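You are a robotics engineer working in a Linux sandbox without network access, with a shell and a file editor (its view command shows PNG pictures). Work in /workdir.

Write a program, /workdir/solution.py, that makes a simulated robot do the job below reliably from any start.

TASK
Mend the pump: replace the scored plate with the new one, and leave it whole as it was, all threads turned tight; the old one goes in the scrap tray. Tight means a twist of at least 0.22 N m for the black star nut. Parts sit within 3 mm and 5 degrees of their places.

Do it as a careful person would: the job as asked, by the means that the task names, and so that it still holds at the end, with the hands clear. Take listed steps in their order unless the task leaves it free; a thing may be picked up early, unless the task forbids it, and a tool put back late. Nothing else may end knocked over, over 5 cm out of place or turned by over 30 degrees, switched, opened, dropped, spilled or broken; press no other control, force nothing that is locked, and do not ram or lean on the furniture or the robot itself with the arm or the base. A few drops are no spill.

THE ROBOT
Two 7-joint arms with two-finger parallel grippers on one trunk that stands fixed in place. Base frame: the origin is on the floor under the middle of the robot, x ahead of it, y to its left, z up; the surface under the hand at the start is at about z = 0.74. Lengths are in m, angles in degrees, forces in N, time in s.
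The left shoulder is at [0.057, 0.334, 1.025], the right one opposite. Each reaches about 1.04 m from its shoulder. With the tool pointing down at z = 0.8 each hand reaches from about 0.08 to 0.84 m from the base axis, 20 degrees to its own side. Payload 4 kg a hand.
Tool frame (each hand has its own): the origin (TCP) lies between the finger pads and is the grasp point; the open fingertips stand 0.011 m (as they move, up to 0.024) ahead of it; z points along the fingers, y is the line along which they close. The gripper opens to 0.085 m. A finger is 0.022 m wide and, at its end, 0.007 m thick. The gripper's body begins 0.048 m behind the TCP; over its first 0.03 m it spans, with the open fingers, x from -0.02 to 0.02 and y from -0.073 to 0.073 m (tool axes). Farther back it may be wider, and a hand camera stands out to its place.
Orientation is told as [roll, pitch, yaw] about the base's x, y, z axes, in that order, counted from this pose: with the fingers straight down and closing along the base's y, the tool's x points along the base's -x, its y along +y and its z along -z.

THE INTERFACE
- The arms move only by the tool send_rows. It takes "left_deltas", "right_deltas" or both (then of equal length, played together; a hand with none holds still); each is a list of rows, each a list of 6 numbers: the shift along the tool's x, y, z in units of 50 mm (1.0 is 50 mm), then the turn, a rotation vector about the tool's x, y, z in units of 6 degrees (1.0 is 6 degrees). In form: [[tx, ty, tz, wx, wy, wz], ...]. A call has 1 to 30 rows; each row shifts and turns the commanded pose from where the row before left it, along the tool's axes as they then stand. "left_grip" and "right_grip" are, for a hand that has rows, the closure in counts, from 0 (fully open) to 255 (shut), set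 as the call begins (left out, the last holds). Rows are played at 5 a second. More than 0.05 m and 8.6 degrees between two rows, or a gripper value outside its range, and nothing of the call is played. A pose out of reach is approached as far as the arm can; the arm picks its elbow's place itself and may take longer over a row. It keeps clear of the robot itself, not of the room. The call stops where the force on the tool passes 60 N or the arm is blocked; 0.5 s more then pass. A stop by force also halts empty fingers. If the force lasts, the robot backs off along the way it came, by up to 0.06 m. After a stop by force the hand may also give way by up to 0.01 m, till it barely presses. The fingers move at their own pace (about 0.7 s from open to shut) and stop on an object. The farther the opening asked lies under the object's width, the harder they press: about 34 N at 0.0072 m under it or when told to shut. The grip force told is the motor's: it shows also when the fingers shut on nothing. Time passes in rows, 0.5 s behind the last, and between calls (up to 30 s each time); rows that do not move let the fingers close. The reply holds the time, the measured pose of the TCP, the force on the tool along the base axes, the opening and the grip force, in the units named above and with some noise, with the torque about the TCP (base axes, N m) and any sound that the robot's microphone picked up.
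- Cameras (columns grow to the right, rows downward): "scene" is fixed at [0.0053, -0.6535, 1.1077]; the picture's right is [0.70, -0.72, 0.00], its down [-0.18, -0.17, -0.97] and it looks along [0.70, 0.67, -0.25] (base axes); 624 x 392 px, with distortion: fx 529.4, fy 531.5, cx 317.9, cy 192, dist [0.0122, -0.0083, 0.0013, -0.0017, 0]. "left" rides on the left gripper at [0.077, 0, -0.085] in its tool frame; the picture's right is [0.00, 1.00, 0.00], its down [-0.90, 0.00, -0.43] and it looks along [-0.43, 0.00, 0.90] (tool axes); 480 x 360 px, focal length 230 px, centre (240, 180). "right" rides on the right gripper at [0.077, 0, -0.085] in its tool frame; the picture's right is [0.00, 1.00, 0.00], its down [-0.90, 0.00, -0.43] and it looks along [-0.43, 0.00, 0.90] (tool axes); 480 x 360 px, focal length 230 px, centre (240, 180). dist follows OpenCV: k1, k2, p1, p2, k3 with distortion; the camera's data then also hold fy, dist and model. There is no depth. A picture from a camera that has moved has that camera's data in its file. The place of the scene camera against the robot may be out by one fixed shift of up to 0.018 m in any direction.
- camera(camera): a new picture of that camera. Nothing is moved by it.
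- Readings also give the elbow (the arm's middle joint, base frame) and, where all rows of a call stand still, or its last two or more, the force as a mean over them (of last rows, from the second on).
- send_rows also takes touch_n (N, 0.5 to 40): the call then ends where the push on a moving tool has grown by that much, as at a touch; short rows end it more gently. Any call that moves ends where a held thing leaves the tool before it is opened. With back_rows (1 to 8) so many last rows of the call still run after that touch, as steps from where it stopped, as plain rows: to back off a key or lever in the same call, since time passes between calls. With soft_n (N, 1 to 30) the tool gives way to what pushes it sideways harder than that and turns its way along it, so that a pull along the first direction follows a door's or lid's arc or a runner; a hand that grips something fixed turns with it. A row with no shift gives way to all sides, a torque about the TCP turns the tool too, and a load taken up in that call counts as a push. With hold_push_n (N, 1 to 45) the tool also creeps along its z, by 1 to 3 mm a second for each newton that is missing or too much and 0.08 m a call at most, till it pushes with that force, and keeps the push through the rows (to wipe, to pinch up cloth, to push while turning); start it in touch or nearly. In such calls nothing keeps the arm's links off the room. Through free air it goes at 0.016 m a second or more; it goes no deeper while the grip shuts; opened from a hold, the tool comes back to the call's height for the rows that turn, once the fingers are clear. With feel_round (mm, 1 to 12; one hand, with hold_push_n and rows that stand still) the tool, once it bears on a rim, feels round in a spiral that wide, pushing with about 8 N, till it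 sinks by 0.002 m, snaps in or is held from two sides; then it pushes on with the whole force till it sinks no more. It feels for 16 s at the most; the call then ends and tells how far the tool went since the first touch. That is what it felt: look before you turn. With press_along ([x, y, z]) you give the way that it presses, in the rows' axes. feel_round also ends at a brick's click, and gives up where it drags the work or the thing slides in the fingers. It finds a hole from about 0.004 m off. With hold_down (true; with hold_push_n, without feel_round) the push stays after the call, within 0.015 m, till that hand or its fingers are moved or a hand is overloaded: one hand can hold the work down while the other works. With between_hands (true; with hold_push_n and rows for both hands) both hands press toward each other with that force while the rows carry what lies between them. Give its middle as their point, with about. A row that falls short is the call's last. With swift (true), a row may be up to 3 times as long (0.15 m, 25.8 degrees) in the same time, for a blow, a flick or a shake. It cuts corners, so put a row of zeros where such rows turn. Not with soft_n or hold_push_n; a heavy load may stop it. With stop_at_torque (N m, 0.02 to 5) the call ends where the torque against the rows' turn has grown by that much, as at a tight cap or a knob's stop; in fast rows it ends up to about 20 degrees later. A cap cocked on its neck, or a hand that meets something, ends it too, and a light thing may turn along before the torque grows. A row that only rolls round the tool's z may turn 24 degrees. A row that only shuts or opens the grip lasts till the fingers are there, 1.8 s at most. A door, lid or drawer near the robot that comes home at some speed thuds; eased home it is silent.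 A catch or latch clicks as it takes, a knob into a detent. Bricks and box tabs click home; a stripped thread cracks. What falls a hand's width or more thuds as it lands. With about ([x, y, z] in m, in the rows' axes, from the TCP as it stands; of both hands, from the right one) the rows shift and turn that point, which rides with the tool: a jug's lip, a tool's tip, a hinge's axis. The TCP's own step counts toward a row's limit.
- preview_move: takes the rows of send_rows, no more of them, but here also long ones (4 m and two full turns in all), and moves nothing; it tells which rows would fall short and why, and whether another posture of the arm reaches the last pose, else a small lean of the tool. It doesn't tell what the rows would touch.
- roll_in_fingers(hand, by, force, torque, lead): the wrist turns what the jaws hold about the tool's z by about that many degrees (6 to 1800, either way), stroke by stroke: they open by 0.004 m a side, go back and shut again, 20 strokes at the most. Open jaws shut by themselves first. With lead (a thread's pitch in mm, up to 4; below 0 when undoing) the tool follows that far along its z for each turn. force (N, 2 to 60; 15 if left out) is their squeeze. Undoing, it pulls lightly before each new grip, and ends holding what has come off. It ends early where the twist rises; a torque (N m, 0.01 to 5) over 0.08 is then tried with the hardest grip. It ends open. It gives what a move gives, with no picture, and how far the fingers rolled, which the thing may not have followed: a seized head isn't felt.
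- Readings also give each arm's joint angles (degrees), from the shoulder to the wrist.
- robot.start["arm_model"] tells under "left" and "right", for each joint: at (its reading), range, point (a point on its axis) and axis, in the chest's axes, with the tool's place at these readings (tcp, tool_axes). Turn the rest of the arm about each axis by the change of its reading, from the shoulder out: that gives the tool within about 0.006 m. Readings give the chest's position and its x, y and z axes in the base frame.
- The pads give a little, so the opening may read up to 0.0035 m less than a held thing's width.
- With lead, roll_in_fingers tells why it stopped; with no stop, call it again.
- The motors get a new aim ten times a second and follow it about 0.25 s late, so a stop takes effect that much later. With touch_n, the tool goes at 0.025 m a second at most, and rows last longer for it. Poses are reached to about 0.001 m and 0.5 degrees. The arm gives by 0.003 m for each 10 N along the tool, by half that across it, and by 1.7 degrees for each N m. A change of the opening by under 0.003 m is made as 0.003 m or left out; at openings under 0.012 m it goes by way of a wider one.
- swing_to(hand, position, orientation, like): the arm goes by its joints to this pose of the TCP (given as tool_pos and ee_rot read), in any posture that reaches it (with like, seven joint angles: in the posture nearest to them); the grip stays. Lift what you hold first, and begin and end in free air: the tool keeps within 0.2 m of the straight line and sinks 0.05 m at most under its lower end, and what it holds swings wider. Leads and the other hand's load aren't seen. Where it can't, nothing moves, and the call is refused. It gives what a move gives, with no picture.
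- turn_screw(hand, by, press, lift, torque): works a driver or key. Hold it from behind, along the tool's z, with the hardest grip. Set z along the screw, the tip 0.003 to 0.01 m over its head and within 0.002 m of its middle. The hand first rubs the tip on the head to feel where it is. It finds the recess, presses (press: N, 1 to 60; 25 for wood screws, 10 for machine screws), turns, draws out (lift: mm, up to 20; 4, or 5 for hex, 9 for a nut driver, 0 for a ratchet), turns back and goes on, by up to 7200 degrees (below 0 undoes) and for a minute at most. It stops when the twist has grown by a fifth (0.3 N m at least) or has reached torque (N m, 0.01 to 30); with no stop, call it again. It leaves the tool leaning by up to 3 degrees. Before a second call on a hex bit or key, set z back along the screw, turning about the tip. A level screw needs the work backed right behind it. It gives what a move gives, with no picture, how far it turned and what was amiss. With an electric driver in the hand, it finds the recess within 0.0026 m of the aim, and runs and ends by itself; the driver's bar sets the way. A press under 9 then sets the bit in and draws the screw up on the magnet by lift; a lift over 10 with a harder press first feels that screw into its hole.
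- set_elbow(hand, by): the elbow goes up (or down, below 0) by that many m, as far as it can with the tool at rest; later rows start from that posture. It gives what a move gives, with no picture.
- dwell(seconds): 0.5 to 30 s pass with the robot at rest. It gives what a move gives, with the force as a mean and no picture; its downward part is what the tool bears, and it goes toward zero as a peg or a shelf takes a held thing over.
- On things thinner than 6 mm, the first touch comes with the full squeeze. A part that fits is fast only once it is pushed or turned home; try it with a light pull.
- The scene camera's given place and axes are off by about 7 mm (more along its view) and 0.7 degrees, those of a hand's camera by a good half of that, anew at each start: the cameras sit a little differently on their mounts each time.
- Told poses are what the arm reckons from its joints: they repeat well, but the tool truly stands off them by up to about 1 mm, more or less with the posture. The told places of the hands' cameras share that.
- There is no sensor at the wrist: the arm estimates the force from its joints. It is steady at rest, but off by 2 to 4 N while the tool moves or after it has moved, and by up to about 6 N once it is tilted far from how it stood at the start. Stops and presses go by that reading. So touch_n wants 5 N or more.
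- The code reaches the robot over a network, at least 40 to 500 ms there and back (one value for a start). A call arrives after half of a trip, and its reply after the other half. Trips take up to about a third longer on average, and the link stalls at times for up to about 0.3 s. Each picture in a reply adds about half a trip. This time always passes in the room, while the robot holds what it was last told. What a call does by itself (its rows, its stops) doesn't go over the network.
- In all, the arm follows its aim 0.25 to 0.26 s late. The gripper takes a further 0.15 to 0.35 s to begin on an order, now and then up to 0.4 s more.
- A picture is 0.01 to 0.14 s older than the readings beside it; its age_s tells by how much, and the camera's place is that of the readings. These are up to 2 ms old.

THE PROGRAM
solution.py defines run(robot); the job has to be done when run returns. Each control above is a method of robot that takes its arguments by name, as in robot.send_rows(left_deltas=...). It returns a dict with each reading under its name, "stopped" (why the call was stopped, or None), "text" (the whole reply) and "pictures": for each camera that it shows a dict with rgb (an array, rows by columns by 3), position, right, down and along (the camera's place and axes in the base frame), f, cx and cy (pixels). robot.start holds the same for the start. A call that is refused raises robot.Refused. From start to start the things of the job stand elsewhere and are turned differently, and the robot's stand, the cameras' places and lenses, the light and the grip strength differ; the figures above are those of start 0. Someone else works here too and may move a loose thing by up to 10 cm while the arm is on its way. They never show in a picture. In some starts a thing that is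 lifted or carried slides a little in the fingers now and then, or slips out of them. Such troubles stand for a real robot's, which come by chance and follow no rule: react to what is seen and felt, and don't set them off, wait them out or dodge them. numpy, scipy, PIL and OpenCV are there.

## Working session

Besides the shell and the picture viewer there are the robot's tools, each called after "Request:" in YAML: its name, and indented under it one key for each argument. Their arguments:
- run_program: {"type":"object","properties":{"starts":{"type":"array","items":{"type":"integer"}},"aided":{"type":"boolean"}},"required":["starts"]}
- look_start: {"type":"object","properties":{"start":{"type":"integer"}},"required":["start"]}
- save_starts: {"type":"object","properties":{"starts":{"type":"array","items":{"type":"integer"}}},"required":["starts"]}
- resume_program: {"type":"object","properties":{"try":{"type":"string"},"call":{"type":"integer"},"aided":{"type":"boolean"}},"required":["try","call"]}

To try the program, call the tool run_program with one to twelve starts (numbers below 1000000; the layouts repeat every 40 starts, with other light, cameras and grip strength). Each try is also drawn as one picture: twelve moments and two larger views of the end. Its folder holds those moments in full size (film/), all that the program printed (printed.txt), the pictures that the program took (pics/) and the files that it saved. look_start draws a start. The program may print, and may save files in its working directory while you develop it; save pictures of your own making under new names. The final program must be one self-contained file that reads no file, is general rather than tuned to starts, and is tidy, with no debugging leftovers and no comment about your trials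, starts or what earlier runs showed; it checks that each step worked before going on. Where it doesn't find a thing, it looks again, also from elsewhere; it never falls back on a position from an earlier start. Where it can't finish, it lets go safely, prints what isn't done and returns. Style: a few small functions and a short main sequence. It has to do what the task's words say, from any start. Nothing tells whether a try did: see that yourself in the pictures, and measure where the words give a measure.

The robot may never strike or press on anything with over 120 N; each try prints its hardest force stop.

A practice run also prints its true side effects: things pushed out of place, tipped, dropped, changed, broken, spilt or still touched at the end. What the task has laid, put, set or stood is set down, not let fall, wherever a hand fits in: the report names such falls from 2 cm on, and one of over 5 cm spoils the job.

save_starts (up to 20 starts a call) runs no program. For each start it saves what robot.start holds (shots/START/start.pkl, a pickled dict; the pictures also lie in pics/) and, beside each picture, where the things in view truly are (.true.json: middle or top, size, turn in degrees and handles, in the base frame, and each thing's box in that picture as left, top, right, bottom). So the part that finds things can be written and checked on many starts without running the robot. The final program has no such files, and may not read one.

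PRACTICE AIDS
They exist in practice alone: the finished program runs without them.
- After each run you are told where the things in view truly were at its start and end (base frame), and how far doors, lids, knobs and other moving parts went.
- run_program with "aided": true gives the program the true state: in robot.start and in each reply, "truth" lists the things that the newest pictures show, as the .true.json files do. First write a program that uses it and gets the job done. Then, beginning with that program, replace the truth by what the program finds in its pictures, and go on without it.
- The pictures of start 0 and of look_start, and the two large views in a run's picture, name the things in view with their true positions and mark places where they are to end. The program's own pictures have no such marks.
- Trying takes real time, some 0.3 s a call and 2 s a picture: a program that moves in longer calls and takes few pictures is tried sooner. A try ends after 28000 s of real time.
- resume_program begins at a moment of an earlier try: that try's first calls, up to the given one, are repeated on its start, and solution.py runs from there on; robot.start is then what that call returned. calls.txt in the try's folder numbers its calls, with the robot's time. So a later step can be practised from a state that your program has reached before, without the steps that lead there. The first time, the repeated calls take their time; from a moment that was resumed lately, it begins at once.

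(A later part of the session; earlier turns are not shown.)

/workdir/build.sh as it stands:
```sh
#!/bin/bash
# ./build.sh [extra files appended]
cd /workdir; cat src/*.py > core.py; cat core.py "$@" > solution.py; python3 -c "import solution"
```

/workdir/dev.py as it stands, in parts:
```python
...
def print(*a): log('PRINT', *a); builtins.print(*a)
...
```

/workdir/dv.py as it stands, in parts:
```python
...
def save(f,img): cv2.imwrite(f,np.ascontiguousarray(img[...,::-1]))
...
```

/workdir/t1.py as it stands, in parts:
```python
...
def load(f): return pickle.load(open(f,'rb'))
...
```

Request:
run_program:
  starts: [2023,1011,7,25,27,28,30,31,34,35,38,39]
  aided: true

```text
start 2023: the program ran to its end; ended at 1595 s after 509 calls; force stops 0; side effects: none; picture: runs/041_start2023/film.png
truly, at the start (base frame, m): new plate middle [0.645, 0.247, 0.745], turned 170.0 degrees; blue rotor middle [0.69, -0.013, 0.834], turned -90.0 degrees; blue rotor middle [0.69, -0.047, 0.834], turned -45.0 degrees; steel rotor housing middle [0.69, -0.03, 0.834], turned -90.0 degrees; clear pump cover middle [0.69, -0.03, 0.849], turned -90.0 degrees; black star nut middle [0.69, 0.02, 0.863], turned -90.0 degrees; black star nut middle [0.69, -0.08, 0.863], turned -90.0 degrees; scored plate middle [0.69, -0.03, 0.82], turned -90.0 degrees; pump scrap top [0.761, -0.296, 0.744], turned -70.0 degrees; scrap tray middle [0.761, -0.296, 0.755], turned -70.0 degrees
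truly, at the end (base frame, m): new plate middle [0.691, -0.029, 0.82], turned -90.0 degrees; blue rotor middle [0.69, -0.013, 0.834], turned -90.0 degrees; blue rotor middle [0.69, -0.047, 0.834], turned -45.0 degrees; steel rotor housing middle [0.69, -0.03, 0.834], turned -90.0 degrees; clear pump cover middle [0.689, -0.03, 0.849], turned -90.0 degrees; black star nut middle [0.69, 0.02, 0.863], turned 50.0 degrees; black star nut middle [0.69, -0.08, 0.863], turned -130.0 degrees; scored plate middle [0.764, -0.296, 0.749], turned -70.0 degrees; pump scrap top [0.761, -0.296, 0.744], turned -70.0 degrees; scrap tray middle [0.761, -0.296, 0.755], turned -70.0 degrees
Looking for the new plate again: it slipped out of the fingers.
The pump is mended.

start 1011: the program ran to its end; ended at 1730 s after 522 calls; force stops 0; side effects: none; picture: runs/041_start1011/film.png
truly, at the start (base frame, m): new plate middle [0.644, 0.202, 0.745], turned -160.0 degrees; blue rotor middle [0.64, 0.037, 0.834], turned -90.0 degrees; blue rotor middle [0.64, 0.003, 0.834], turned -45.0 degrees; steel rotor housing middle [0.64, 0.02, 0.834], turned -90.0 degrees; clear pump cover middle [0.64, 0.02, 0.849], turned -90.0 degrees; black star nut middle [0.64, 0.07, 0.863], turned -90.0 degrees; black star nut middle [0.64, -0.03, 0.863], turned -90.0 degrees; scored plate middle [0.64, 0.02, 0.82], turned -90.0 degrees; pump scrap top [0.793, -0.243, 0.744], turned -99.0 degrees; batter pump leaflet middle [0.866, 0.085, 0.873], turned -90.0 degrees
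truly, at the end (base frame, m): new plate middle [0.64, 0.02, 0.82], turned -91.0 degrees; blue rotor middle [0.64, 0.037, 0.834], turned 89.0 degrees; blue rotor middle [0.64, 0.003, 0.834], turned -46.0 degrees; steel rotor housing middle [0.641, 0.021, 0.834], turned -90.0 degrees; clear pump cover middle [0.64, 0.02, 0.849], turned -89.0 degrees; black star nut middle [0.64, 0.07, 0.863], turned 175.0 degrees; black star nut middle [0.64, -0.03, 0.863], turned 44.0 degrees; scored plate middle [0.793, -0.246, 0.749], turned -99.0 degrees; pump scrap top [0.793, -0.243, 0.744], turned -99.0 degrees
Looking for the clear cover again: it slipped out of the fingers.
Looking for the rotor again: it slipped out of the fingers.
The pump is mended.

start 7: the program ran to its end; ended at 1684 s after 482 calls; force stops 0; side effects: none; picture: runs/041_start7/film.png
truly, at the start (base frame, m): new plate middle [0.523, 0.094, 0.745], turned -127.0 degrees; blue rotor middle [0.64, -0.013, 0.834], turned -90.0 degrees; blue rotor middle [0.64, -0.047, 0.834], turned -45.0 degrees; steel rotor housing middle [0.64, -0.03, 0.834], turned -90.0 degrees; clear pump cover middle [0.64, -0.03, 0.849], turned -90.0 degrees; black star nut middle [0.64, 0.02, 0.863], turned -90.0 degrees; black star nut middle [0.64, -0.08, 0.863], turned -90.0 degrees; scored plate middle [0.64, -0.03, 0.82], turned -90.0 degrees; pump scrap top [0.662, -0.328, 0.744], turned -126.0 degrees; scrap tray middle [0.662, -0.328, 0.755], turned -126.0 degrees
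truly, at the end (base frame, m): new plate middle [0.64, -0.03, 0.82], turned -91.0 degrees; blue rotor middle [0.64, -0.012, 0.834], turned -90.0 degrees; blue rotor middle [0.64, -0.046, 0.834], turned -45.0 degrees; steel rotor housing middle [0.641, -0.03, 0.834], turned -90.0 degrees; clear pump cover middle [0.64, -0.03, 0.849], turned -90.0 degrees; black star nut middle [0.64, 0.02, 0.863], turned 58.0 degrees; black star nut middle [0.64, -0.08, 0.863], turned -127.0 degrees; scored plate middle [0.66, -0.328, 0.749], turned -126.0 degrees; pump scrap top [0.662, -0.328, 0.744], turned -126.0 degrees; scrap tray middle [0.662, -0.328, 0.755], turned -126.0 degrees
The pump is mended.

start 25: the program ran to its end; ended at 1712 s after 602 calls; force stops 0; side effects: none; picture: runs/041_start25/film.png
truly, at the start (base frame, m): new plate middle [0.607, 0.103, 0.745], turned -22.0 degrees; blue rotor middle [0.64, -0.013, 0.834], turned -90.0 degrees; blue rotor middle [0.64, -0.047, 0.834], turned -45.0 degrees; steel rotor housing middle [0.64, -0.03, 0.834], turned -90.0 degrees; clear pump cover middle [0.64, -0.03, 0.849], turned -90.0 degrees; black star nut middle [0.64, 0.02, 0.863], turned -90.0 degrees; black star nut middle [0.64, -0.08, 0.863], turned -90.0 degrees; scored plate middle [0.64, -0.03, 0.82], turned -90.0 degrees; pump scrap top [0.639, -0.288, 0.744], turned -62.0 degrees; scrap tray middle [0.639, -0.288, 0.755], turned -62.0 degrees
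truly, at the end (base frame, m): new plate middle [0.641, -0.03, 0.82], turned -90.0 degrees; blue rotor middle [0.64, -0.013, 0.834], turned -90.0 degrees; blue rotor middle [0.64, -0.047, 0.834], turned -45.0 degrees; steel rotor housing middle [0.64, -0.029, 0.834], turned -90.0 degrees; clear pump cover middle [0.641, -0.029, 0.849], turned -90.0 degrees; black star nut middle [0.64, 0.02, 0.863], turned 112.0 degrees; black star nut middle [0.64, -0.08, 0.863], turned -137.0 degrees; scored plate middle [0.635, -0.279, 0.749], turned -62.0 degrees; pump scrap top [0.639, -0.288, 0.744], turned -62.0 degrees; scrap tray middle [0.639, -0.288, 0.755], turned -62.0 degrees
Looking for the clear cover again: it slipped out of the fingers.
Looking for the rotor housing again: it is not where it was.
Looking for the star nut again: it slipped out of the fingers.
The pump is mended.

start 27: the program ran to its end; ended at 1637 s after 534 calls; force stops 0; side effects: none; picture: runs/041_start27/film.png
truly, at the start (base frame, m): new plate middle [0.585, 0.173, 0.745], turned -119.0 degrees; blue rotor middle [0.64, -0.013, 0.834], turned -90.0 degrees; blue rotor middle [0.64, -0.047, 0.834], turned -45.0 degrees; steel rotor housing middle [0.64, -0.03, 0.834], turned -90.0 degrees; clear pump cover middle [0.64, -0.03, 0.849], turned -90.0 degrees; black star nut middle [0.64, 0.02, 0.863], turned -90.0 degrees; black star nut middle [0.64, -0.08, 0.863], turned -90.0 degrees; scored plate middle [0.64, -0.03, 0.82], turned -90.0 degrees; pump scrap top [0.668, -0.333, 0.744], turned -79.0 degrees; scrap tray middle [0.668, -0.333, 0.755], turned -79.0 degrees
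truly, at the end (base frame, m): new plate middle [0.641, -0.03, 0.82], turned -90.0 degrees; blue rotor middle [0.64, -0.013, 0.834], turned -91.0 degrees; blue rotor middle [0.64, -0.047, 0.834], turned -45.0 degrees; steel rotor housing middle [0.64, -0.03, 0.834], turned -90.0 degrees; clear pump cover middle [0.64, -0.03, 0.849], turned -90.0 degrees; black star nut middle [0.64, 0.02, 0.863], turned 41.0 degrees; black star nut middle [0.64, -0.08, 0.863], turned -130.0 degrees; scored plate middle [0.682, -0.334, 0.749], turned -67.0 degrees; pump scrap top [0.668, -0.333, 0.744], turned -79.0 degrees; scrap tray middle [0.668, -0.333, 0.755], turned -79.0 degrees
Looking for the scored plate again: it slipped out of the fingers.
The pump is mended.

start 28: the program ran to its end; ended at 1735 s after 594 calls; force stops 0; side effects: none; picture: runs/041_start28/film.png
truly, at the start (base frame, m): new plate middle [0.727, 0.103, 0.745], turned 88.0 degrees; blue rotor middle [0.64, 0.137, 0.834], turned -90.0 degrees; blue rotor middle [0.64, 0.103, 0.834], turned -45.0 degrees; steel rotor housing middle [0.64, 0.12, 0.834], turned -90.0 degrees; clear pump cover middle [0.64, 0.12, 0.849], turned -90.0 degrees; black star nut middle [0.64, 0.17, 0.863], turned -90.0 degrees; black star nut middle [0.64, 0.07, 0.863], turned -90.0 degrees; scored plate middle [0.64, 0.12, 0.82], turned -90.0 degrees; pump scrap top [0.67, -0.1, 0.744], turned -79.0 degrees; scrap tray middle [0.67, -0.1, 0.755], turned -79.0 degrees
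truly, at the end (base frame, m): new plate middle [0.641, 0.12, 0.82], turned 90.0 degrees; blue rotor middle [0.64, 0.137, 0.834], turned -90.0 degrees; blue rotor middle [0.64, 0.103, 0.834], turned 45.0 degrees; steel rotor housing middle [0.64, 0.12, 0.834], turned -90.0 degrees; clear pump cover middle [0.64, 0.119, 0.849], turned -90.0 degrees; black star nut middle [0.64, 0.17, 0.863], turned 41.0 degrees; black star nut middle [0.64, 0.07, 0.863], turned 53.0 degrees; scored plate middle [0.672, -0.1, 0.749], turned -79.0 degrees; scrap tray middle [0.67, -0.1, 0.755], turned -79.0 degrees
Looking for the new plate again: it had to be moved for a grip.
Looking for the rotor again: it is not where it was.
The pump is mended.

start 30: the program ran to its end; ended at 1571 s after 531 calls; force stops 0; side effects: none; picture: runs/041_start30/film.png
truly, at the start (base frame, m): new plate middle [0.614, 0.177, 0.745], turned -165.0 degrees; blue rotor middle [0.69, -0.063, 0.834], turned -90.0 degrees; blue rotor middle [0.69, -0.097, 0.834], turned -45.0 degrees; steel rotor housing middle [0.69, -0.08, 0.834], turned -90.0 degrees; clear pump cover middle [0.69, -0.08, 0.849], turned -90.0 degrees; black star nut middle [0.69, -0.03, 0.863], turned -90.0 degrees; black star nut middle [0.69, -0.13, 0.863], turned -90.0 degrees; scored plate middle [0.69, -0.08, 0.82], turned -90.0 degrees; pump scrap top [0.673, -0.364, 0.744], turned -83.0 degrees; scrap tray middle [0.673, -0.364, 0.755], turned -83.0 degrees
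truly, at the end (base frame, m): new plate middle [0.69, -0.08, 0.82], turned -90.0 degrees; blue rotor middle [0.69, -0.063, 0.834], turned -90.0 degrees; blue rotor middle [0.69, -0.096, 0.834], turned -45.0 degrees; steel rotor housing middle [0.691, -0.08, 0.834], turned -90.0 degrees; clear pump cover middle [0.69, -0.08, 0.849], turned -90.0 degrees; black star nut middle [0.69, -0.03, 0.863], turned -135.0 degrees; black star nut middle [0.69, -0.13, 0.863], turned 162.0 degrees; scored plate middle [0.673, -0.366, 0.749], turned -83.0 degrees; pump scrap top [0.673, -0.364, 0.744], turned -83.0 degrees; scrap tray middle [0.673, -0.364, 0.755], turned -83.0 degrees
Looking for the star nut again: it slipped out of the fingers.
The pump is mended.

start 31: the program ran to its end; ended at 1574 s after 523 calls; force stops 0; side effects: none; picture: runs/041_start31/film.png
truly, at the start (base frame, m): new plate middle [0.589, 0.165, 0.745], turned -68.0 degrees; blue rotor middle [0.69, 0.187, 0.834], turned -90.0 degrees; blue rotor middle [0.69, 0.153, 0.834], turned -45.0 degrees; steel rotor housing middle [0.69, 0.17, 0.834], turned -90.0 degrees; clear pump cover middle [0.69, 0.17, 0.849], turned -90.0 degrees; black star nut middle [0.69, 0.22, 0.863], turned -90.0 degrees; black star nut middle [0.69, 0.12, 0.863], turned -90.0 degrees; scored plate middle [0.69, 0.17, 0.82], turned -90.0 degrees; pump scrap top [0.696, -0.129, 0.744], turned -89.0 degrees; scrap tray middle [0.696, -0.129, 0.755], turned -89.0 degrees
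truly, at the end (base frame, m): new plate middle [0.69, 0.17, 0.82], turned -91.0 degrees; blue rotor middle [0.69, 0.187, 0.834], turned -90.0 degrees; blue rotor middle [0.69, 0.153, 0.834], turned -45.0 degrees; steel rotor housing middle [0.69, 0.17, 0.834], turned -90.0 degrees; clear pump cover middle [0.69, 0.17, 0.849], turned -90.0 degrees; black star nut middle [0.69, 0.22, 0.863], turned 46.0 degrees; black star nut middle [0.69, 0.12, 0.863], turned 46.0 degrees; scored plate middle [0.695, -0.129, 0.749], turned -90.0 degrees; pump scrap top [0.696, -0.129, 0.744], turned -89.0 degrees; scrap tray middle [0.696, -0.129, 0.755], turned -89.0 degrees
The pump is mended.

start 34: the program ran to its end; ended at 1617 s after 503 calls; force stops 0; side effects: none; picture: runs/041_start34/film.png
truly, at the start (base frame, m): new plate middle [0.618, 0.231, 0.745], turned 72.0 degrees; blue rotor middle [0.69, -0.013, 0.834], turned -90.0 degrees; blue rotor middle [0.69, -0.047, 0.834], turned -45.0 degrees; steel rotor housing middle [0.69, -0.03, 0.834], turned -90.0 degrees; clear pump cover middle [0.69, -0.03, 0.849], turned -90.0 degrees; black star nut middle [0.69, 0.02, 0.863], turned -90.0 degrees; black star nut middle [0.69, -0.08, 0.863], turned -90.0 degrees; scored plate middle [0.69, -0.03, 0.82], turned -90.0 degrees; pump scrap top [0.721, -0.271, 0.744], turned -101.0 degrees; scrap tray middle [0.721, -0.271, 0.755], turned -101.0 degrees
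truly, at the end (base frame, m): new plate middle [0.691, -0.03, 0.82], turned 90.0 degrees; blue rotor middle [0.69, -0.013, 0.834], turned -90.0 degrees; blue rotor middle [0.69, -0.048, 0.834], turned -45.0 degrees; steel rotor housing middle [0.69, -0.03, 0.834], turned -90.0 degrees; clear pump cover middle [0.69, -0.029, 0.849], turned -90.0 degrees; black star nut middle [0.69, 0.02, 0.863], turned 45.0 degrees; black star nut middle [0.69, -0.08, 0.863], turned -133.0 degrees; scored plate middle [0.722, -0.273, 0.749], turned -101.0 degrees; pump scrap top [0.721, -0.271, 0.744], turned -101.0 degrees; scrap tray middle [0.721, -0.271, 0.755], turned -101.0 degrees
The pump is mended.

start 35: the program ran to its end; ended at 1661 s after 501 calls; force stops 0; side effects: none; picture: runs/041_start35/film.png
truly, at the start (base frame, m): new plate middle [0.642, 0.23, 0.745], turned -54.0 degrees; blue rotor middle [0.69, 0.087, 0.834], turned -90.0 degrees; blue rotor middle [0.69, 0.053, 0.834], turned -45.0 degrees; steel rotor housing middle [0.69, 0.07, 0.834], turned -90.0 degrees; clear pump cover middle [0.69, 0.07, 0.849], turned -90.0 degrees; black star nut middle [0.69, 0.12, 0.863], turned -90.0 degrees; black star nut middle [0.69, 0.02, 0.863], turned -90.0 degrees; scored plate middle [0.69, 0.07, 0.82], turned -90.0 degrees; pump scrap top [0.663, -0.206, 0.744], turned -64.0 degrees
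truly, at the end (base frame, m): new plate middle [0.69, 0.07, 0.82], turned -90.0 degrees; blue rotor middle [0.69, 0.087, 0.834], turned -90.0 degrees; blue rotor middle [0.69, 0.053, 0.834], turned -45.0 degrees; steel rotor housing middle [0.69, 0.071, 0.834], turned -90.0 degrees; clear pump cover middle [0.69, 0.071, 0.849], turned -90.0 degrees; black star nut middle [0.69, 0.12, 0.863], turned 42.0 degrees; black star nut middle [0.69, 0.02, 0.863], turned 42.0 degrees; scored plate middle [0.663, -0.208, 0.749], turned -64.0 degrees; pump scrap top [0.663, -0.206, 0.744], turned -64.0 degrees; scrap tray middle [0.663, -0.206, 0.755], turned -64.0 degrees
The pump is mended.

start 38: the program ran to its end; ended at 1588 s after 505 calls; force stops 0; side effects: none; picture: runs/041_start38/film.png
truly, at the start (base frame, m): new plate middle [0.528, 0.189, 0.745], turned -150.0 degrees; blue rotor middle [0.69, 0.087, 0.834], turned -90.0 degrees; blue rotor middle [0.69, 0.053, 0.834], turned -45.0 degrees; steel rotor housing middle [0.69, 0.07, 0.834], turned -90.0 degrees; clear pump cover middle [0.69, 0.07, 0.849], turned -90.0 degrees; black star nut middle [0.69, 0.12, 0.863], turned -90.0 degrees; black star nut middle [0.69, 0.02, 0.863], turned -90.0 degrees; scored plate middle [0.69, 0.07, 0.82], turned -90.0 degrees; pump scrap top [0.721, -0.214, 0.744], turned -103.0 degrees; scrap tray middle [0.721, -0.214, 0.755], turned -103.0 degrees
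truly, at the end (base frame, m): new plate middle [0.691, 0.07, 0.82], turned -90.0 degrees; blue rotor middle [0.69, 0.087, 0.834], turned -90.0 degrees; blue rotor middle [0.69, 0.053, 0.834], turned -45.0 degrees; steel rotor housing middle [0.69, 0.071, 0.834], turned -90.0 degrees; clear pump cover middle [0.69, 0.07, 0.849], turned -90.0 degrees; black star nut middle [0.69, 0.12, 0.863], turned 42.0 degrees; black star nut middle [0.69, 0.02, 0.863], turned 47.0 degrees; scored plate middle [0.72, -0.214, 0.749], turned -103.0 degrees; pump scrap top [0.721, -0.214, 0.744], turned -103.0 degrees; scrap tray middle [0.721, -0.214, 0.755], turned -103.0 degrees
The pump is mended.

start 39: the program ran to its end; ended at 1544 s after 486 calls; force stops 0; side effects: none; picture: runs/041_start39/film.png
truly, at the start (base frame, m): new plate middle [0.666, 0.227, 0.745], turned 146.0 degrees; blue rotor middle [0.64, 0.087, 0.834], turned -90.0 degrees; blue rotor middle [0.64, 0.053, 0.834], turned -45.0 degrees; steel rotor housing middle [0.64, 0.07, 0.834], turned -90.0 degrees; clear pump cover middle [0.64, 0.07, 0.849], turned -90.0 degrees; black star nut middle [0.64, 0.12, 0.863], turned -90.0 degrees; black star nut middle [0.64, 0.02, 0.863], turned -90.0 degrees; scored plate middle [0.64, 0.07, 0.82], turned -90.0 degrees; pump scrap top [0.615, -0.167, 0.744], turned -89.0 degrees; scrap tray middle [0.615, -0.167, 0.755], turned -89.0 degrees
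truly, at the end (base frame, m): new plate middle [0.64, 0.071, 0.82], turned 90.0 degrees; blue rotor middle [0.64, 0.088, 0.834], turned -90.0 degrees; blue rotor middle [0.641, 0.053, 0.834], turned -45.0 degrees; steel rotor housing middle [0.64, 0.07, 0.834], turned -90.0 degrees; clear pump cover middle [0.64, 0.07, 0.849], turned -90.0 degrees; black star nut middle [0.64, 0.12, 0.863], turned 36.0 degrees; black star nut middle [0.64, 0.02, 0.863], turned 41.0 degrees; scored plate middle [0.614, -0.168, 0.749], turned -88.0 degrees; scrap tray middle [0.615, -0.167, 0.755], turned -89.0 degrees
Looking for the clear cover again: it slipped out of the fingers.
The pump is mended.
```

```bash
cd /workdir && ./build.sh; grep -H "FORCE STOP" runs/041_*/log.txt | cut -c1-120; for d in runs/041_*; do echo -n "${d:14} "; grep -A9 "CAUGHT" $d/log.txt | grep -o "CAUGHT [A-Za-z]*\|> roll z[0-9.]*" | sed -e 's/> roll z//; s/CAUGHT//' | tr '\n' ' '; echo; done
```

```text
1011  True 883.9 883.2 882.4 882.5  True 884.1 882.3 881.2 881.4 
2023  True 884.0 882.8 882.1 882.2  True 885.7 885.7 885.0 885.0 
25  True 883.8 882.4 882.0 882.2  True 884.8 882.7 881.9 882.3 
27  True 882.2 880.3 879.2 879.2  True 883.3 880.7 879.9 879.8 
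28  True 882.8 881.0 879.7 879.7  True 884.3 883.6 881.4 881.2 
30  True 886.0 884.1 884.2 884.5  True 884.6 883.0 883.0 883.1 
31  True 881.8 881.1 879.3 879.3  True 884.6 884.1 882.5 882.6 
34  True 885.7 884.5 884.2 884.2  True 882.4 882.4 880.8 880.6 
35  True 883.7 882.8 879.6 879.3  True 883.2 881.2 880.0 879.8 
38  True 883.0 882.7 881.3 881.6  True 884.2 884.4 884.6 884.9 
39  True 883.3 881.3 879.9 879.9  True 886.2 884.6 884.1 884.1 
7  True 882.0 880.9 880.7 880.9  True 885.6 883.7 882.5 882.4 
```

```bash
cd /workdir && ./build.sh && cp solution.py old/solution_run042.py && wc -l solution.py && grep -n "open(\|pickle\|truth\|DEV\|log(" solution.py | head; awk 'length>125' solution.py | wc -l
```

```text
1219 solution.py
294:    return np.log((abs(red) + 3) / (abs(blue) + 3))
0
```

Request:
run_program:
  starts: [3024,3025,3026,3027,3028,3029,3030,3031,3032,3033,3034,3035]

```text
start 3024: the program ran to its end; ended at 1529 s after 506 calls; force stops 0; side effects: none; picture: runs/042_start3024/film.png
truly, at the start (base frame, m): new plate middle [0.517, 0.176, 0.745], turned -42.0 degrees; blue rotor middle [0.64, 0.137, 0.834], turned -90.0 degrees; blue rotor middle [0.64, 0.103, 0.834], turned -45.0 degrees; steel rotor housing middle [0.64, 0.12, 0.834], turned -90.0 degrees; clear pump cover middle [0.64, 0.12, 0.849], turned -90.0 degrees; black star nut middle [0.64, 0.17, 0.863], turned -90.0 degrees; black star nut middle [0.64, 0.07, 0.863], turned -90.0 degrees; scored plate middle [0.64, 0.12, 0.82], turned -90.0 degrees; pump scrap top [0.642, -0.148, 0.744], turned -95.0 degrees; scrap tray middle [0.642, -0.148, 0.755], turned -95.0 degrees; batter pump leaflet middle [0.831, 0.215, 0.873], turned -87.0 degrees
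truly, at the end (base frame, m): new plate middle [0.64, 0.12, 0.82], turned -90.0 degrees; blue rotor middle [0.64, 0.138, 0.834], turned -89.0 degrees; blue rotor middle [0.64, 0.104, 0.834], turned -45.0 degrees; steel rotor housing middle [0.639, 0.12, 0.834], turned -90.0 degrees; clear pump cover middle [0.64, 0.12, 0.849], turned -89.0 degrees; black star nut middle [0.64, 0.17, 0.863], turned 43.0 degrees; black star nut middle [0.64, 0.07, 0.863], turned 40.0 degrees; scored plate middle [0.642, -0.152, 0.749], turned -95.0 degrees; pump scrap top [0.642, -0.148, 0.744], turned -95.0 degrees; scrap tray middle [0.642, -0.148, 0.755], turned -95.0 degrees
The pump is mended.

start 3025: the program ran to its end; ended at 1808 s after 593 calls; force stops 0; side effects: none; picture: runs/042_start3025/film.png
truly, at the start (base frame, m): new plate middle [0.607, 0.103, 0.745], turned -22.0 degrees; blue rotor middle [0.64, -0.013, 0.834], turned -90.0 degrees; blue rotor middle [0.64, -0.047, 0.834], turned -45.0 degrees; steel rotor housing middle [0.64, -0.03, 0.834], turned -90.0 degrees; clear pump cover middle [0.64, -0.03, 0.849], turned -90.0 degrees; black star nut middle [0.64, 0.02, 0.863], turned -90.0 degrees; black star nut middle [0.64, -0.08, 0.863], turned -90.0 degrees; scored plate middle [0.64, -0.03, 0.82], turned -90.0 degrees; pump scrap top [0.639, -0.288, 0.744], turned -62.0 degrees; scrap tray middle [0.639, -0.288, 0.755], turned -62.0 degrees
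truly, at the end (base frame, m): new plate middle [0.64, -0.03, 0.82], turned -90.0 degrees; blue rotor middle [0.64, -0.013, 0.834], turned -90.0 degrees; blue rotor middle [0.641, -0.047, 0.834], turned -45.0 degrees; steel rotor housing middle [0.64, -0.029, 0.834], turned -90.0 degrees; clear pump cover middle [0.641, -0.03, 0.849], turned -90.0 degrees; black star nut middle [0.64, 0.02, 0.863], turned 43.0 degrees; black star nut middle [0.64, -0.08, 0.863], turned -117.0 degrees; scored plate middle [0.641, -0.288, 0.749], turned 118.0 degrees; pump scrap top [0.639, -0.288, 0.744], turned -62.0 degrees; scrap tray middle [0.639, -0.288, 0.755], turned -62.0 degrees
Looking for the scored plate again: it slipped out of the fingers.
Looking for the rotor housing again: it slipped out of the fingers.
The pump is mended.

start 3026: the program ran to its end; ended at 2594 s after 1044 calls; force stops 0; side effects: none; picture: runs/042_start3026/film.png
truly, at the start (base frame, m): new plate middle [0.533, 0.199, 0.745], turned 49.0 degrees; blue rotor middle [0.64, 0.037, 0.834], turned -90.0 degrees; blue rotor middle [0.64, 0.003, 0.834], turned -45.0 degrees; steel rotor housing middle [0.64, 0.02, 0.834], turned -90.0 degrees; clear pump cover middle [0.64, 0.02, 0.849], turned -90.0 degrees; black star nut middle [0.64, 0.07, 0.863], turned -90.0 degrees; black star nut middle [0.64, -0.03, 0.863], turned -90.0 degrees; scored plate middle [0.64, 0.02, 0.82], turned -90.0 degrees; pump scrap top [0.756, -0.242, 0.744], turned -130.0 degrees; batter pump leaflet middle [0.797, 0.122, 0.873], turned -88.0 degrees
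truly, at the end (base frame, m): new plate middle [0.64, 0.02, 0.82], turned 90.0 degrees; blue rotor middle [0.64, 0.037, 0.834], turned -90.0 degrees; blue rotor middle [0.64, 0.003, 0.834], turned -45.0 degrees; steel rotor housing middle [0.64, 0.02, 0.834], turned -91.0 degrees; clear pump cover middle [0.64, 0.021, 0.849], turned -90.0 degrees; black star nut middle [0.47, 0.141, 0.748], turned 121.0 degrees; black star nut middle [0.64, -0.03, 0.867], turned -143.0 degrees; scored plate middle [0.755, -0.242, 0.749], turned -130.0 degrees; pump scrap top [0.756, -0.242, 0.744], turned -130.0 degrees; scrap tray middle [0.756, -0.242, 0.755], turned -130.0 degrees
Looking for the rotor again: it is not where it was.
Looking for the star nut again: it slipped out of the fingers.
Looking for the star nut again: it is not where it was.
Looking for the star nut again: it is not where it was.
Looking for the star nut again: it is not where it was.
Looking for the star nut again: it is not where it was.
Not done: the star nut could not be put in its place.

start 3027: the program ran to its end; ended at 1478 s after 477 calls; force stops 0; side effects: none; picture: runs/042_start3027/film.png
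truly, at the start (base frame, m): new plate middle [0.585, 0.173, 0.745], turned -119.0 degrees; blue rotor middle [0.64, -0.013, 0.834], turned -90.0 degrees; blue rotor middle [0.64, -0.047, 0.834], turned -45.0 degrees; steel rotor housing middle [0.64, -0.03, 0.834], turned -90.0 degrees; clear pump cover middle [0.64, -0.03, 0.849], turned -90.0 degrees; black star nut middle [0.64, 0.02, 0.863], turned -90.0 degrees; black star nut middle [0.64, -0.08, 0.863], turned -90.0 degrees; scored plate middle [0.64, -0.03, 0.82], turned -90.0 degrees; pump scrap top [0.668, -0.333, 0.744], turned -79.0 degrees; scrap tray middle [0.668, -0.333, 0.755], turned -79.0 degrees
truly, at the end (base frame, m): new plate middle [0.64, -0.03, 0.82], turned -90.0 degrees; blue rotor middle [0.64, -0.013, 0.834], turned -90.0 degrees; blue rotor middle [0.64, -0.047, 0.834], turned -45.0 degrees; steel rotor housing middle [0.64, -0.03, 0.834], turned -90.0 degrees; clear pump cover middle [0.64, -0.03, 0.849], turned -90.0 degrees; black star nut middle [0.64, 0.02, 0.863], turned 47.0 degrees; black star nut middle [0.64, -0.08, 0.863], turned -131.0 degrees; scored plate middle [0.67, -0.334, 0.749], turned -79.0 degrees; pump scrap top [0.668, -0.333, 0.744], turned -79.0 degrees; scrap tray middle [0.668, -0.333, 0.755], turned -79.0 degrees
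The pump is mended.

start 3028: the program ran to its end; ended at 1700 s after 601 calls; force stops 0; side effects: none; picture: runs/042_start3028/film.png
truly, at the start (base frame, m): new plate middle [0.727, 0.103, 0.745], turned 88.0 degrees; blue rotor middle [0.64, 0.137, 0.834], turned -90.0 degrees; blue rotor middle [0.64, 0.103, 0.834], turned -45.0 degrees; steel rotor housing middle [0.64, 0.12, 0.834], turned -90.0 degrees; clear pump cover middle [0.64, 0.12, 0.849], turned -90.0 degrees; black star nut middle [0.64, 0.17, 0.863], turned -90.0 degrees; black star nut middle [0.64, 0.07, 0.863], turned -90.0 degrees; scored plate middle [0.64, 0.12, 0.82], turned -90.0 degrees; pump scrap top [0.67, -0.1, 0.744], turned -79.0 degrees; scrap tray middle [0.67, -0.1, 0.755], turned -79.0 degrees
truly, at the end (base frame, m): new plate middle [0.641, 0.12, 0.82], turned 90.0 degrees; blue rotor middle [0.64, 0.137, 0.834], turned -90.0 degrees; blue rotor middle [0.64, 0.103, 0.834], turned -45.0 degrees; steel rotor housing middle [0.64, 0.12, 0.834], turned -90.0 degrees; clear pump cover middle [0.639, 0.12, 0.849], turned -90.0 degrees; black star nut middle [0.64, 0.17, 0.863], turned 53.0 degrees; black star nut middle [0.64, 0.07, 0.863], turned 38.0 degrees; scored plate middle [0.669, -0.102, 0.749], turned -79.0 degrees; pump scrap top [0.67, -0.1, 0.744], turned -79.0 degrees; scrap tray middle [0.67, -0.1, 0.755], turned -79.0 degrees
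Looking for the scored plate again: it slipped out of the fingers.
Looking for the new plate again: it had to be moved for a grip.
The pump is mended.

start 3029: the program ran to its end; ended at 1720 s after 499 calls; force stops 0; side effects: none; picture: runs/042_start3029/film.png
truly, at the start (base frame, m): new plate middle [0.687, 0.22, 0.745], turned 59.0 degrees; blue rotor middle [0.69, -0.013, 0.834], turned -90.0 degrees; blue rotor middle [0.69, -0.047, 0.834], turned -45.0 degrees; steel rotor housing middle [0.69, -0.03, 0.834], turned -90.0 degrees; clear pump cover middle [0.69, -0.03, 0.849], turned -90.0 degrees; black star nut middle [0.69, 0.02, 0.863], turned -90.0 degrees; black star nut middle [0.69, -0.08, 0.863], turned -90.0 degrees; scored plate middle [0.69, -0.03, 0.82], turned -90.0 degrees; pump scrap top [0.651, -0.273, 0.744], turned -69.0 degrees; scrap tray middle [0.651, -0.273, 0.755], turned -69.0 degrees
truly, at the end (base frame, m): new plate middle [0.69, -0.03, 0.82], turned 90.0 degrees; blue rotor middle [0.69, -0.013, 0.834], turned -90.0 degrees; blue rotor middle [0.69, -0.047, 0.834], turned -45.0 degrees; steel rotor housing middle [0.69, -0.03, 0.834], turned -90.0 degrees; clear pump cover middle [0.69, -0.03, 0.849], turned -90.0 degrees; black star nut middle [0.69, 0.02, 0.863], turned 41.0 degrees; black star nut middle [0.69, -0.08, 0.863], turned -125.0 degrees; scored plate middle [0.653, -0.273, 0.749], turned -69.0 degrees; pump scrap top [0.651, -0.273, 0.744], turned -69.0 degrees; scrap tray middle [0.651, -0.273, 0.755], turned -69.0 degrees
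The pump is mended.

start 3030: the program ran to its end; ended at 1670 s after 491 calls; force stops 0; side effects: none; picture: runs/042_start3030/film.png
truly, at the start (base frame, m): new plate middle [0.614, 0.177, 0.745], turned -165.0 degrees; blue rotor middle [0.69, -0.063, 0.834], turned -90.0 degrees; blue rotor middle [0.69, -0.097, 0.834], turned -45.0 degrees; steel rotor housing middle [0.69, -0.08, 0.834], turned -90.0 degrees; clear pump cover middle [0.69, -0.08, 0.849], turned -90.0 degrees; black star nut middle [0.69, -0.03, 0.863], turned -90.0 degrees; black star nut middle [0.69, -0.13, 0.863], turned -90.0 degrees; scored plate middle [0.69, -0.08, 0.82], turned -90.0 degrees; pump scrap top [0.673, -0.364, 0.744], turned -83.0 degrees; scrap tray middle [0.673, -0.364, 0.755], turned -83.0 degrees
truly, at the end (base frame, m): new plate middle [0.69, -0.08, 0.82], turned -90.0 degrees; blue rotor middle [0.69, -0.062, 0.834], turned -90.0 degrees; blue rotor middle [0.69, -0.096, 0.834], turned -45.0 degrees; steel rotor housing middle [0.69, -0.08, 0.834], turned -90.0 degrees; clear pump cover middle [0.69, -0.08, 0.849], turned -90.0 degrees; black star nut middle [0.69, -0.03, 0.863], turned -130.0 degrees; black star nut middle [0.69, -0.13, 0.863], turned -128.0 degrees; scored plate middle [0.673, -0.363, 0.749], turned -83.0 degrees; pump scrap top [0.673, -0.364, 0.744], turned -83.0 degrees; scrap tray middle [0.673, -0.364, 0.755], turned -83.0 degrees
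The pump is mended.

start 3031: the program ran to its end; ended at 1692 s after 602 calls; force stops 0; side effects: none; picture: runs/042_start3031/film.png
truly, at the start (base frame, m): new plate middle [0.589, 0.165, 0.745], turned -68.0 degrees; blue rotor middle [0.69, 0.187, 0.834], turned -90.0 degrees; blue rotor middle [0.69, 0.153, 0.834], turned -45.0 degrees; steel rotor housing middle [0.69, 0.17, 0.834], turned -90.0 degrees; clear pump cover middle [0.69, 0.17, 0.849], turned -90.0 degrees; black star nut middle [0.69, 0.22, 0.863], turned -90.0 degrees; black star nut middle [0.69, 0.12, 0.863], turned -90.0 degrees; scored plate middle [0.69, 0.17, 0.82], turned -90.0 degrees; pump scrap top [0.696, -0.129, 0.744], turned -89.0 degrees; scrap tray middle [0.696, -0.129, 0.755], turned -89.0 degrees
truly, at the end (base frame, m): new plate middle [0.69, 0.171, 0.82], turned -90.0 degrees; blue rotor middle [0.69, 0.188, 0.834], turned -90.0 degrees; blue rotor middle [0.69, 0.153, 0.834], turned -45.0 degrees; steel rotor housing middle [0.69, 0.17, 0.834], turned -89.0 degrees; clear pump cover middle [0.69, 0.171, 0.849], turned -90.0 degrees; black star nut middle [0.69, 0.22, 0.863], turned 56.0 degrees; black star nut middle [0.69, 0.12, 0.863], turned 41.0 degrees; scored plate middle [0.698, -0.128, 0.749], turned -90.0 degrees; scrap tray middle [0.696, -0.129, 0.755], turned -89.0 degrees
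Looking for the scored plate again: it slipped out of the fingers.
Looking for the rotor housing again: it slipped out of the fingers.
The pump is mended.

start 3032: the program ran to its end; ended at 1564 s after 496 calls; force stops 0; side effects: none; picture: runs/042_start3032/film.png
truly, at the start (base frame, m): new plate middle [0.615, 0.178, 0.745], turned -139.0 degrees; blue rotor middle [0.64, 0.037, 0.834], turned -90.0 degrees; blue rotor middle [0.64, 0.003, 0.834], turned -45.0 degrees; steel rotor housing middle [0.64, 0.02, 0.834], turned -90.0 degrees; clear pump cover middle [0.64, 0.02, 0.849], turned -90.0 degrees; black star nut middle [0.64, 0.07, 0.863], turned -90.0 degrees; black star nut middle [0.64, -0.03, 0.863], turned -90.0 degrees; scored plate middle [0.64, 0.02, 0.82], turned -90.0 degrees; pump scrap top [0.8, -0.222, 0.744], turned -75.0 degrees
truly, at the end (base frame, m): new plate middle [0.64, 0.02, 0.82], turned -89.0 degrees; blue rotor middle [0.64, 0.037, 0.834], turned -90.0 degrees; blue rotor middle [0.64, 0.004, 0.834], turned -45.0 degrees; steel rotor housing middle [0.64, 0.02, 0.834], turned -90.0 degrees; clear pump cover middle [0.64, 0.02, 0.849], turned -90.0 degrees; black star nut middle [0.64, 0.07, 0.863], turned 41.0 degrees; black star nut middle [0.64, -0.03, 0.863], turned 56.0 degrees; scored plate middle [0.801, -0.223, 0.749], turned -75.0 degrees; pump scrap top [0.8, -0.222, 0.744], turned -75.0 degrees
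The pump is mended.

start 3033: the program ran to its end; ended at 1857 s after 585 calls; force stops 0; side effects: none; picture: runs/042_start3033/film.png
truly, at the start (base frame, m): new plate middle [0.55, 0.15, 0.745], turned -19.0 degrees; blue rotor middle [0.64, 0.037, 0.834], turned -90.0 degrees; blue rotor middle [0.64, 0.003, 0.834], turned -45.0 degrees; steel rotor housing middle [0.64, 0.02, 0.834], turned -90.0 degrees; clear pump cover middle [0.64, 0.02, 0.849], turned -90.0 degrees; black star nut middle [0.64, 0.07, 0.863], turned -90.0 degrees; black star nut middle [0.64, -0.03, 0.863], turned -90.0 degrees; scored plate middle [0.64, 0.02, 0.82], turned -90.0 degrees; pump scrap top [0.681, -0.223, 0.744], turned -126.0 degrees; scrap tray middle [0.681, -0.223, 0.755], turned -126.0 degrees
truly, at the end (base frame, m): new plate middle [0.641, 0.02, 0.82], turned 90.0 degrees; blue rotor middle [0.64, 0.038, 0.834], turned -90.0 degrees; blue rotor middle [0.64, 0.004, 0.834], turned -135.0 degrees; steel rotor housing middle [0.64, 0.02, 0.834], turned -90.0 degrees; clear pump cover middle [0.64, 0.02, 0.849], turned -91.0 degrees; black star nut middle [0.64, 0.07, 0.863], turned 40.0 degrees; black star nut middle [0.64, -0.03, 0.863], turned 38.0 degrees; scored plate middle [0.682, -0.223, 0.749], turned -125.0 degrees; pump scrap top [0.681, -0.223, 0.744], turned -126.0 degrees; scrap tray middle [0.681, -0.223, 0.755], turned -126.0 degrees
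Looking for the clear cover again: it slipped out of the fingers.
Looking for the rotor again: it is not where it was.
Looking for the rotor again: it had to be moved for a grip.
The pump is mended.

start 3034: the program ran to its end; ended at 1647 s after 524 calls; force stops 0; side effects: none; picture: runs/042_start3034/film.png
truly, at the start (base frame, m): new plate middle [0.618, 0.231, 0.745], turned 72.0 degrees; blue rotor middle [0.69, -0.013, 0.834], turned -90.0 degrees; blue rotor middle [0.69, -0.047, 0.834], turned -45.0 degrees; steel rotor housing middle [0.69, -0.03, 0.834], turned -90.0 degrees; clear pump cover middle [0.69, -0.03, 0.849], turned -90.0 degrees; black star nut middle [0.69, 0.02, 0.863], turned -90.0 degrees; black star nut middle [0.69, -0.08, 0.863], turned -90.0 degrees; scored plate middle [0.69, -0.03, 0.82], turned -90.0 degrees; pump scrap top [0.721, -0.271, 0.744], turned -101.0 degrees
truly, at the end (base frame, m): new plate middle [0.69, -0.03, 0.82], turned 91.0 degrees; blue rotor middle [0.69, -0.013, 0.834], turned -90.0 degrees; blue rotor middle [0.69, -0.048, 0.834], turned -45.0 degrees; steel rotor housing middle [0.691, -0.03, 0.834], turned -90.0 degrees; clear pump cover middle [0.689, -0.03, 0.849], turned -90.0 degrees; black star nut middle [0.69, 0.02, 0.863], turned 45.0 degrees; black star nut middle [0.69, -0.08, 0.863], turned -126.0 degrees; scored plate middle [0.722, -0.274, 0.749], turned -101.0 degrees; pump scrap top [0.721, -0.271, 0.744], turned -101.0 degrees; scrap tray middle [0.721, -0.271, 0.755], turned -101.0 degrees
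Looking for the clear cover again: it is not where it was.
The pump is mended.

start 3035: the program ran to its end; ended at 1641 s after 499 calls; force stops 0; side effects: none; picture: runs/042_start3035/film.png
truly, at the start (base frame, m): new plate middle [0.642, 0.23, 0.745], turned -54.0 degrees; blue rotor middle [0.69, 0.087, 0.834], turned -90.0 degrees; blue rotor middle [0.69, 0.053, 0.834], turned -45.0 degrees; steel rotor housing middle [0.69, 0.07, 0.834], turned -90.0 degrees; clear pump cover middle [0.69, 0.07, 0.849], turned -90.0 degrees; black star nut middle [0.69, 0.12, 0.863], turned -90.0 degrees; black star nut middle [0.69, 0.02, 0.863], turned -90.0 degrees; scored plate middle [0.69, 0.07, 0.82], turned -90.0 degrees; pump scrap top [0.663, -0.206, 0.744], turned -64.0 degrees; scrap tray middle [0.663, -0.206, 0.755], turned -64.0 degrees
truly, at the end (base frame, m): new plate middle [0.691, 0.071, 0.82], turned -90.0 degrees; blue rotor middle [0.69, 0.088, 0.834], turned -91.0 degrees; blue rotor middle [0.69, 0.054, 0.834], turned -45.0 degrees; steel rotor housing middle [0.691, 0.071, 0.834], turned -90.0 degrees; clear pump cover middle [0.691, 0.071, 0.849], turned -90.0 degrees; black star nut middle [0.69, 0.12, 0.863], turned 50.0 degrees; black star nut middle [0.69, 0.02, 0.863], turned 50.0 degrees; scored plate middle [0.662, -0.206, 0.749], turned -64.0 degrees; pump scrap top [0.663, -0.206, 0.744], turned -64.0 degrees; scrap tray middle [0.663, -0.206, 0.755], turned -64.0 degrees
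The pump is mended.
```

```bash
cd /workdir; awk '{t=$2; if ($4=="roll_in_fingers") printf "%s:%.0f ", $1, t-p; p=t} END{print ""}' runs/042_start3026/calls.txt; python3 - <<'E'
import glob, json
calls=[l.split() for l in open('/workdir/runs/042_start3026/calls.txt') if l[0].isdigit()]
cams=[c for c in calls if c[3]=='camera']
pics=[f for f in sorted(glob.glob('/workdir/runs/042_start3026/pics/*.png'), key=lambda f:int(f.split('/')[-1].split('_')[0])) if '/000_' not in f]
print(len(cams),len(pics))
out=[]
for c,p in zip(cams,pics):
    if int(c[0])>440:
        j=json.load(open(p[:-3]+'json'))
        out.append(f"c{c[0]}={p.split('/')[-1][:-4]}({j['position'][0]:.2f},{j['position'][1]:.2f},{j['position'][2]:.3f})")
print(' '.join(out).replace('_left','L').replace('_right','R').replace('0.','.'))
E
```

```text
71:64 72:74 73:72 98:65 99:74 100:71 
202 202
c442=478R(.70,-.12,1.053) c446=482R(.53,-.28,1.061) c450=486R(.42,-.36,1.071) c454=490R(.58,-.35,1.054) c459=495L(.53,.06,1.062) c463=500L(.42,.08,1.072) c467=504L(.70,.12,1.055) c471=508L(.53,.28,1.062) c475=512L(.42,.36,1.073) c479=516L(.58,.36,1.055) c484=521R(.61,-.02,.990) c487=524R(.66,-.00,.951) c491=528R(.56,-.12,.990) c494=531R(.60,-.11,.961) c498=536R(.73,-.02,.991) c501=539R(.77,-.01,.954) c506=544L(.23,.15,.962) c509=547L(.27,.13,.921) c513=551L(.17,.25,.963) c516=554L(.21,.23,.922) c520=559L(.34,.15,.962) c523=562L(.39,.13,.922) c527=566L(.40,.25,.962) c530=569L(.45,.23,.921) c534=573L(.34,.34,.962) c537=576L(.39,.33,.921) c541=580L(.24,.18,.979) c544=583L(.29,.16,.938) c548=588L(.18,.27,.977) c551=591L(.23,.26,.937) c555=595L(.36,.16,.944) c558=598L(.41,.15,.904) c563=603L(.42,.36,1.072) c568=608L(.42,.08,1.073) c572=612L(.54,.28,1.062) c576=616L(.53,.06,1.062) c580=620L(.58,.36,1.056) c584=624L(.70,.12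,1.054) c589=629R(.42,-.08,1.070) c594=635R(.53,-.06,1.061) c598=639R(.70,-.12,1.053) c602=643R(.53,-.28,1.061) c606=647R(.42,-.36,1.070) c610=651R(.58,-.35,1.053) c615=656L(.31,.14,.978) c618=659L(.35,.12,.938) c622=663L(.36,.16,.943) c625=666L(.41,.14,.903) c630=671L(.42,.08,1.072) c634=675L(.42,.36,1.072) c638=679L(.53,.28,1.063) c642=683L(.53,.06,1.060) c646=688L(.70,.13,1.055) c650=692L(.58,.35,1.055) c655=697R(.42,-.08,1.069) c659=701R(.53,-.06,1.061) c663=705R(.70,-.12,1.053) c667=709R(.53,-.28,1.061) c671=713R(.42,-.36,1.070) c675=717R(.58,-.35,1.053) c680=722L(.30,.14,.978) c683=725L(.35,.12,.937) c687=729L(.24,.24,.977) c690=732L(.29,.22,.938) c694=737L(.43,.20,.943) c697=740L(.47,.19,.903) c702=745L(.42,.36,1.072) c706=749L(.42,.08,1.071) c710=753L(.53,.28,1.064) c714=757L(.53,.06,1.062) c718=761L(.58,.36,1.054) c722=765L(.70,.12,1.053) c727=770R(.42,-.08,1.070) c731=774R(.53,-.06,1.060) c735=778R(.70,-.12,1.054) c739=782R(.53,-.28,1.061) c743=786R(.42,-.36,1.070) c747=790R(.58,-.35,1.054) c752=796L(.30,.14,.979) c755=799L(.35,.12,.938) c759=803L(.36,.16,.949) c762=806L(.41,.14,.909) c767=811L(.42,.08,1.072) c772=816L(.42,.36,1.073) c776=820L(.53,.28,1.061) c780=824L(.53,.06,1.061) c784=828L(.70,.13,1.054) c788=832L(.58,.36,1.054) c793=837R(.42,-.08,1.071) c797=841R(.53,-.06,1.061) c801=845R(.70,-.12,1.053) c805=849R(.53,-.28,1.061) c809=854R(.42,-.36,1.070) c813=858R(.58,-.35,1.053) c818=863L(.31,.14,.978) c821=866L(.35,.12,.938) c825=870L(.36,.16,.943) c828=873L(.41,.14,.903) c841=886L(.60,-.09,.994) c850=896L(.46,.07,.889) c857=903L(.42,.09,.929) c860=906L(.47,.07,.890) c873=919L(.60,-.09,.987) c882=929L(.46,.07,.887) c889=936L(.43,.09,.930) c892=939L(.47,.07,.891) c905=952L(.60,-.10,.987) c914=962L(.46,.07,.886) c921=969L(.43,.09,.930) c924=972L(.47,.06,.890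) c937=985L(.60,-.09,.988) c946=995L(.46,.07,.887) c953=1002L(.42,.09,.930) c956=1005L(.47,.07,.890) c966=1015L(.60,-.09,.990) c975=1024L(.46,.07,.887) c982=1032L(.43,.09,.930) c985=1035L(.47,.07,.890) c998=1048L(.60,-.09,.989) c1007=1057L(.46,.07,.889) c1014=1064L(.43,.09,.930) c1017=1067L(.47,.07,.890) c1030=1081L(.60,-.09,.989) c1039=1090L(.46,.07,.889)
```

```bash
cd /workdir && cat > mt.py <<'E'
import sys, glob
from PIL import Image, ImageDraw
run, out, cols, *ns = sys.argv[1:]; cols = int(cols)
W = Image.new('RGB', (480 * cols, 360 * ((len(ns) + cols - 1) // cols)))
for i, n in enumerate(ns):
    im = Image.open(glob.glob(f'runs/{run}/pics/{n}_*.png')[0]).convert('RGB'); ImageDraw.Draw(im).text((4, 4), n, fill='red')
    W.paste(im, (i % cols * 480, i // cols * 360))
W.save(out)
E
ls runs/042_start3026/pics | grep png | sort -n | awk -F_ '$1>425 && $1<480' | tr '\n' ' '; python3 mt.py 042_start3026 v/f1.png 4 547 562 583 598 659 666 725 740 799 806 866 873;  python3 mt.py 042_start3026 v/f2.png 4 886 896 906 919 952 1015 1081 1090
```

```text
435_left.png 438_left.png 443_left.png 446_left.png 456_left.png 470_right.png 474_right.png 478_right.png 
```

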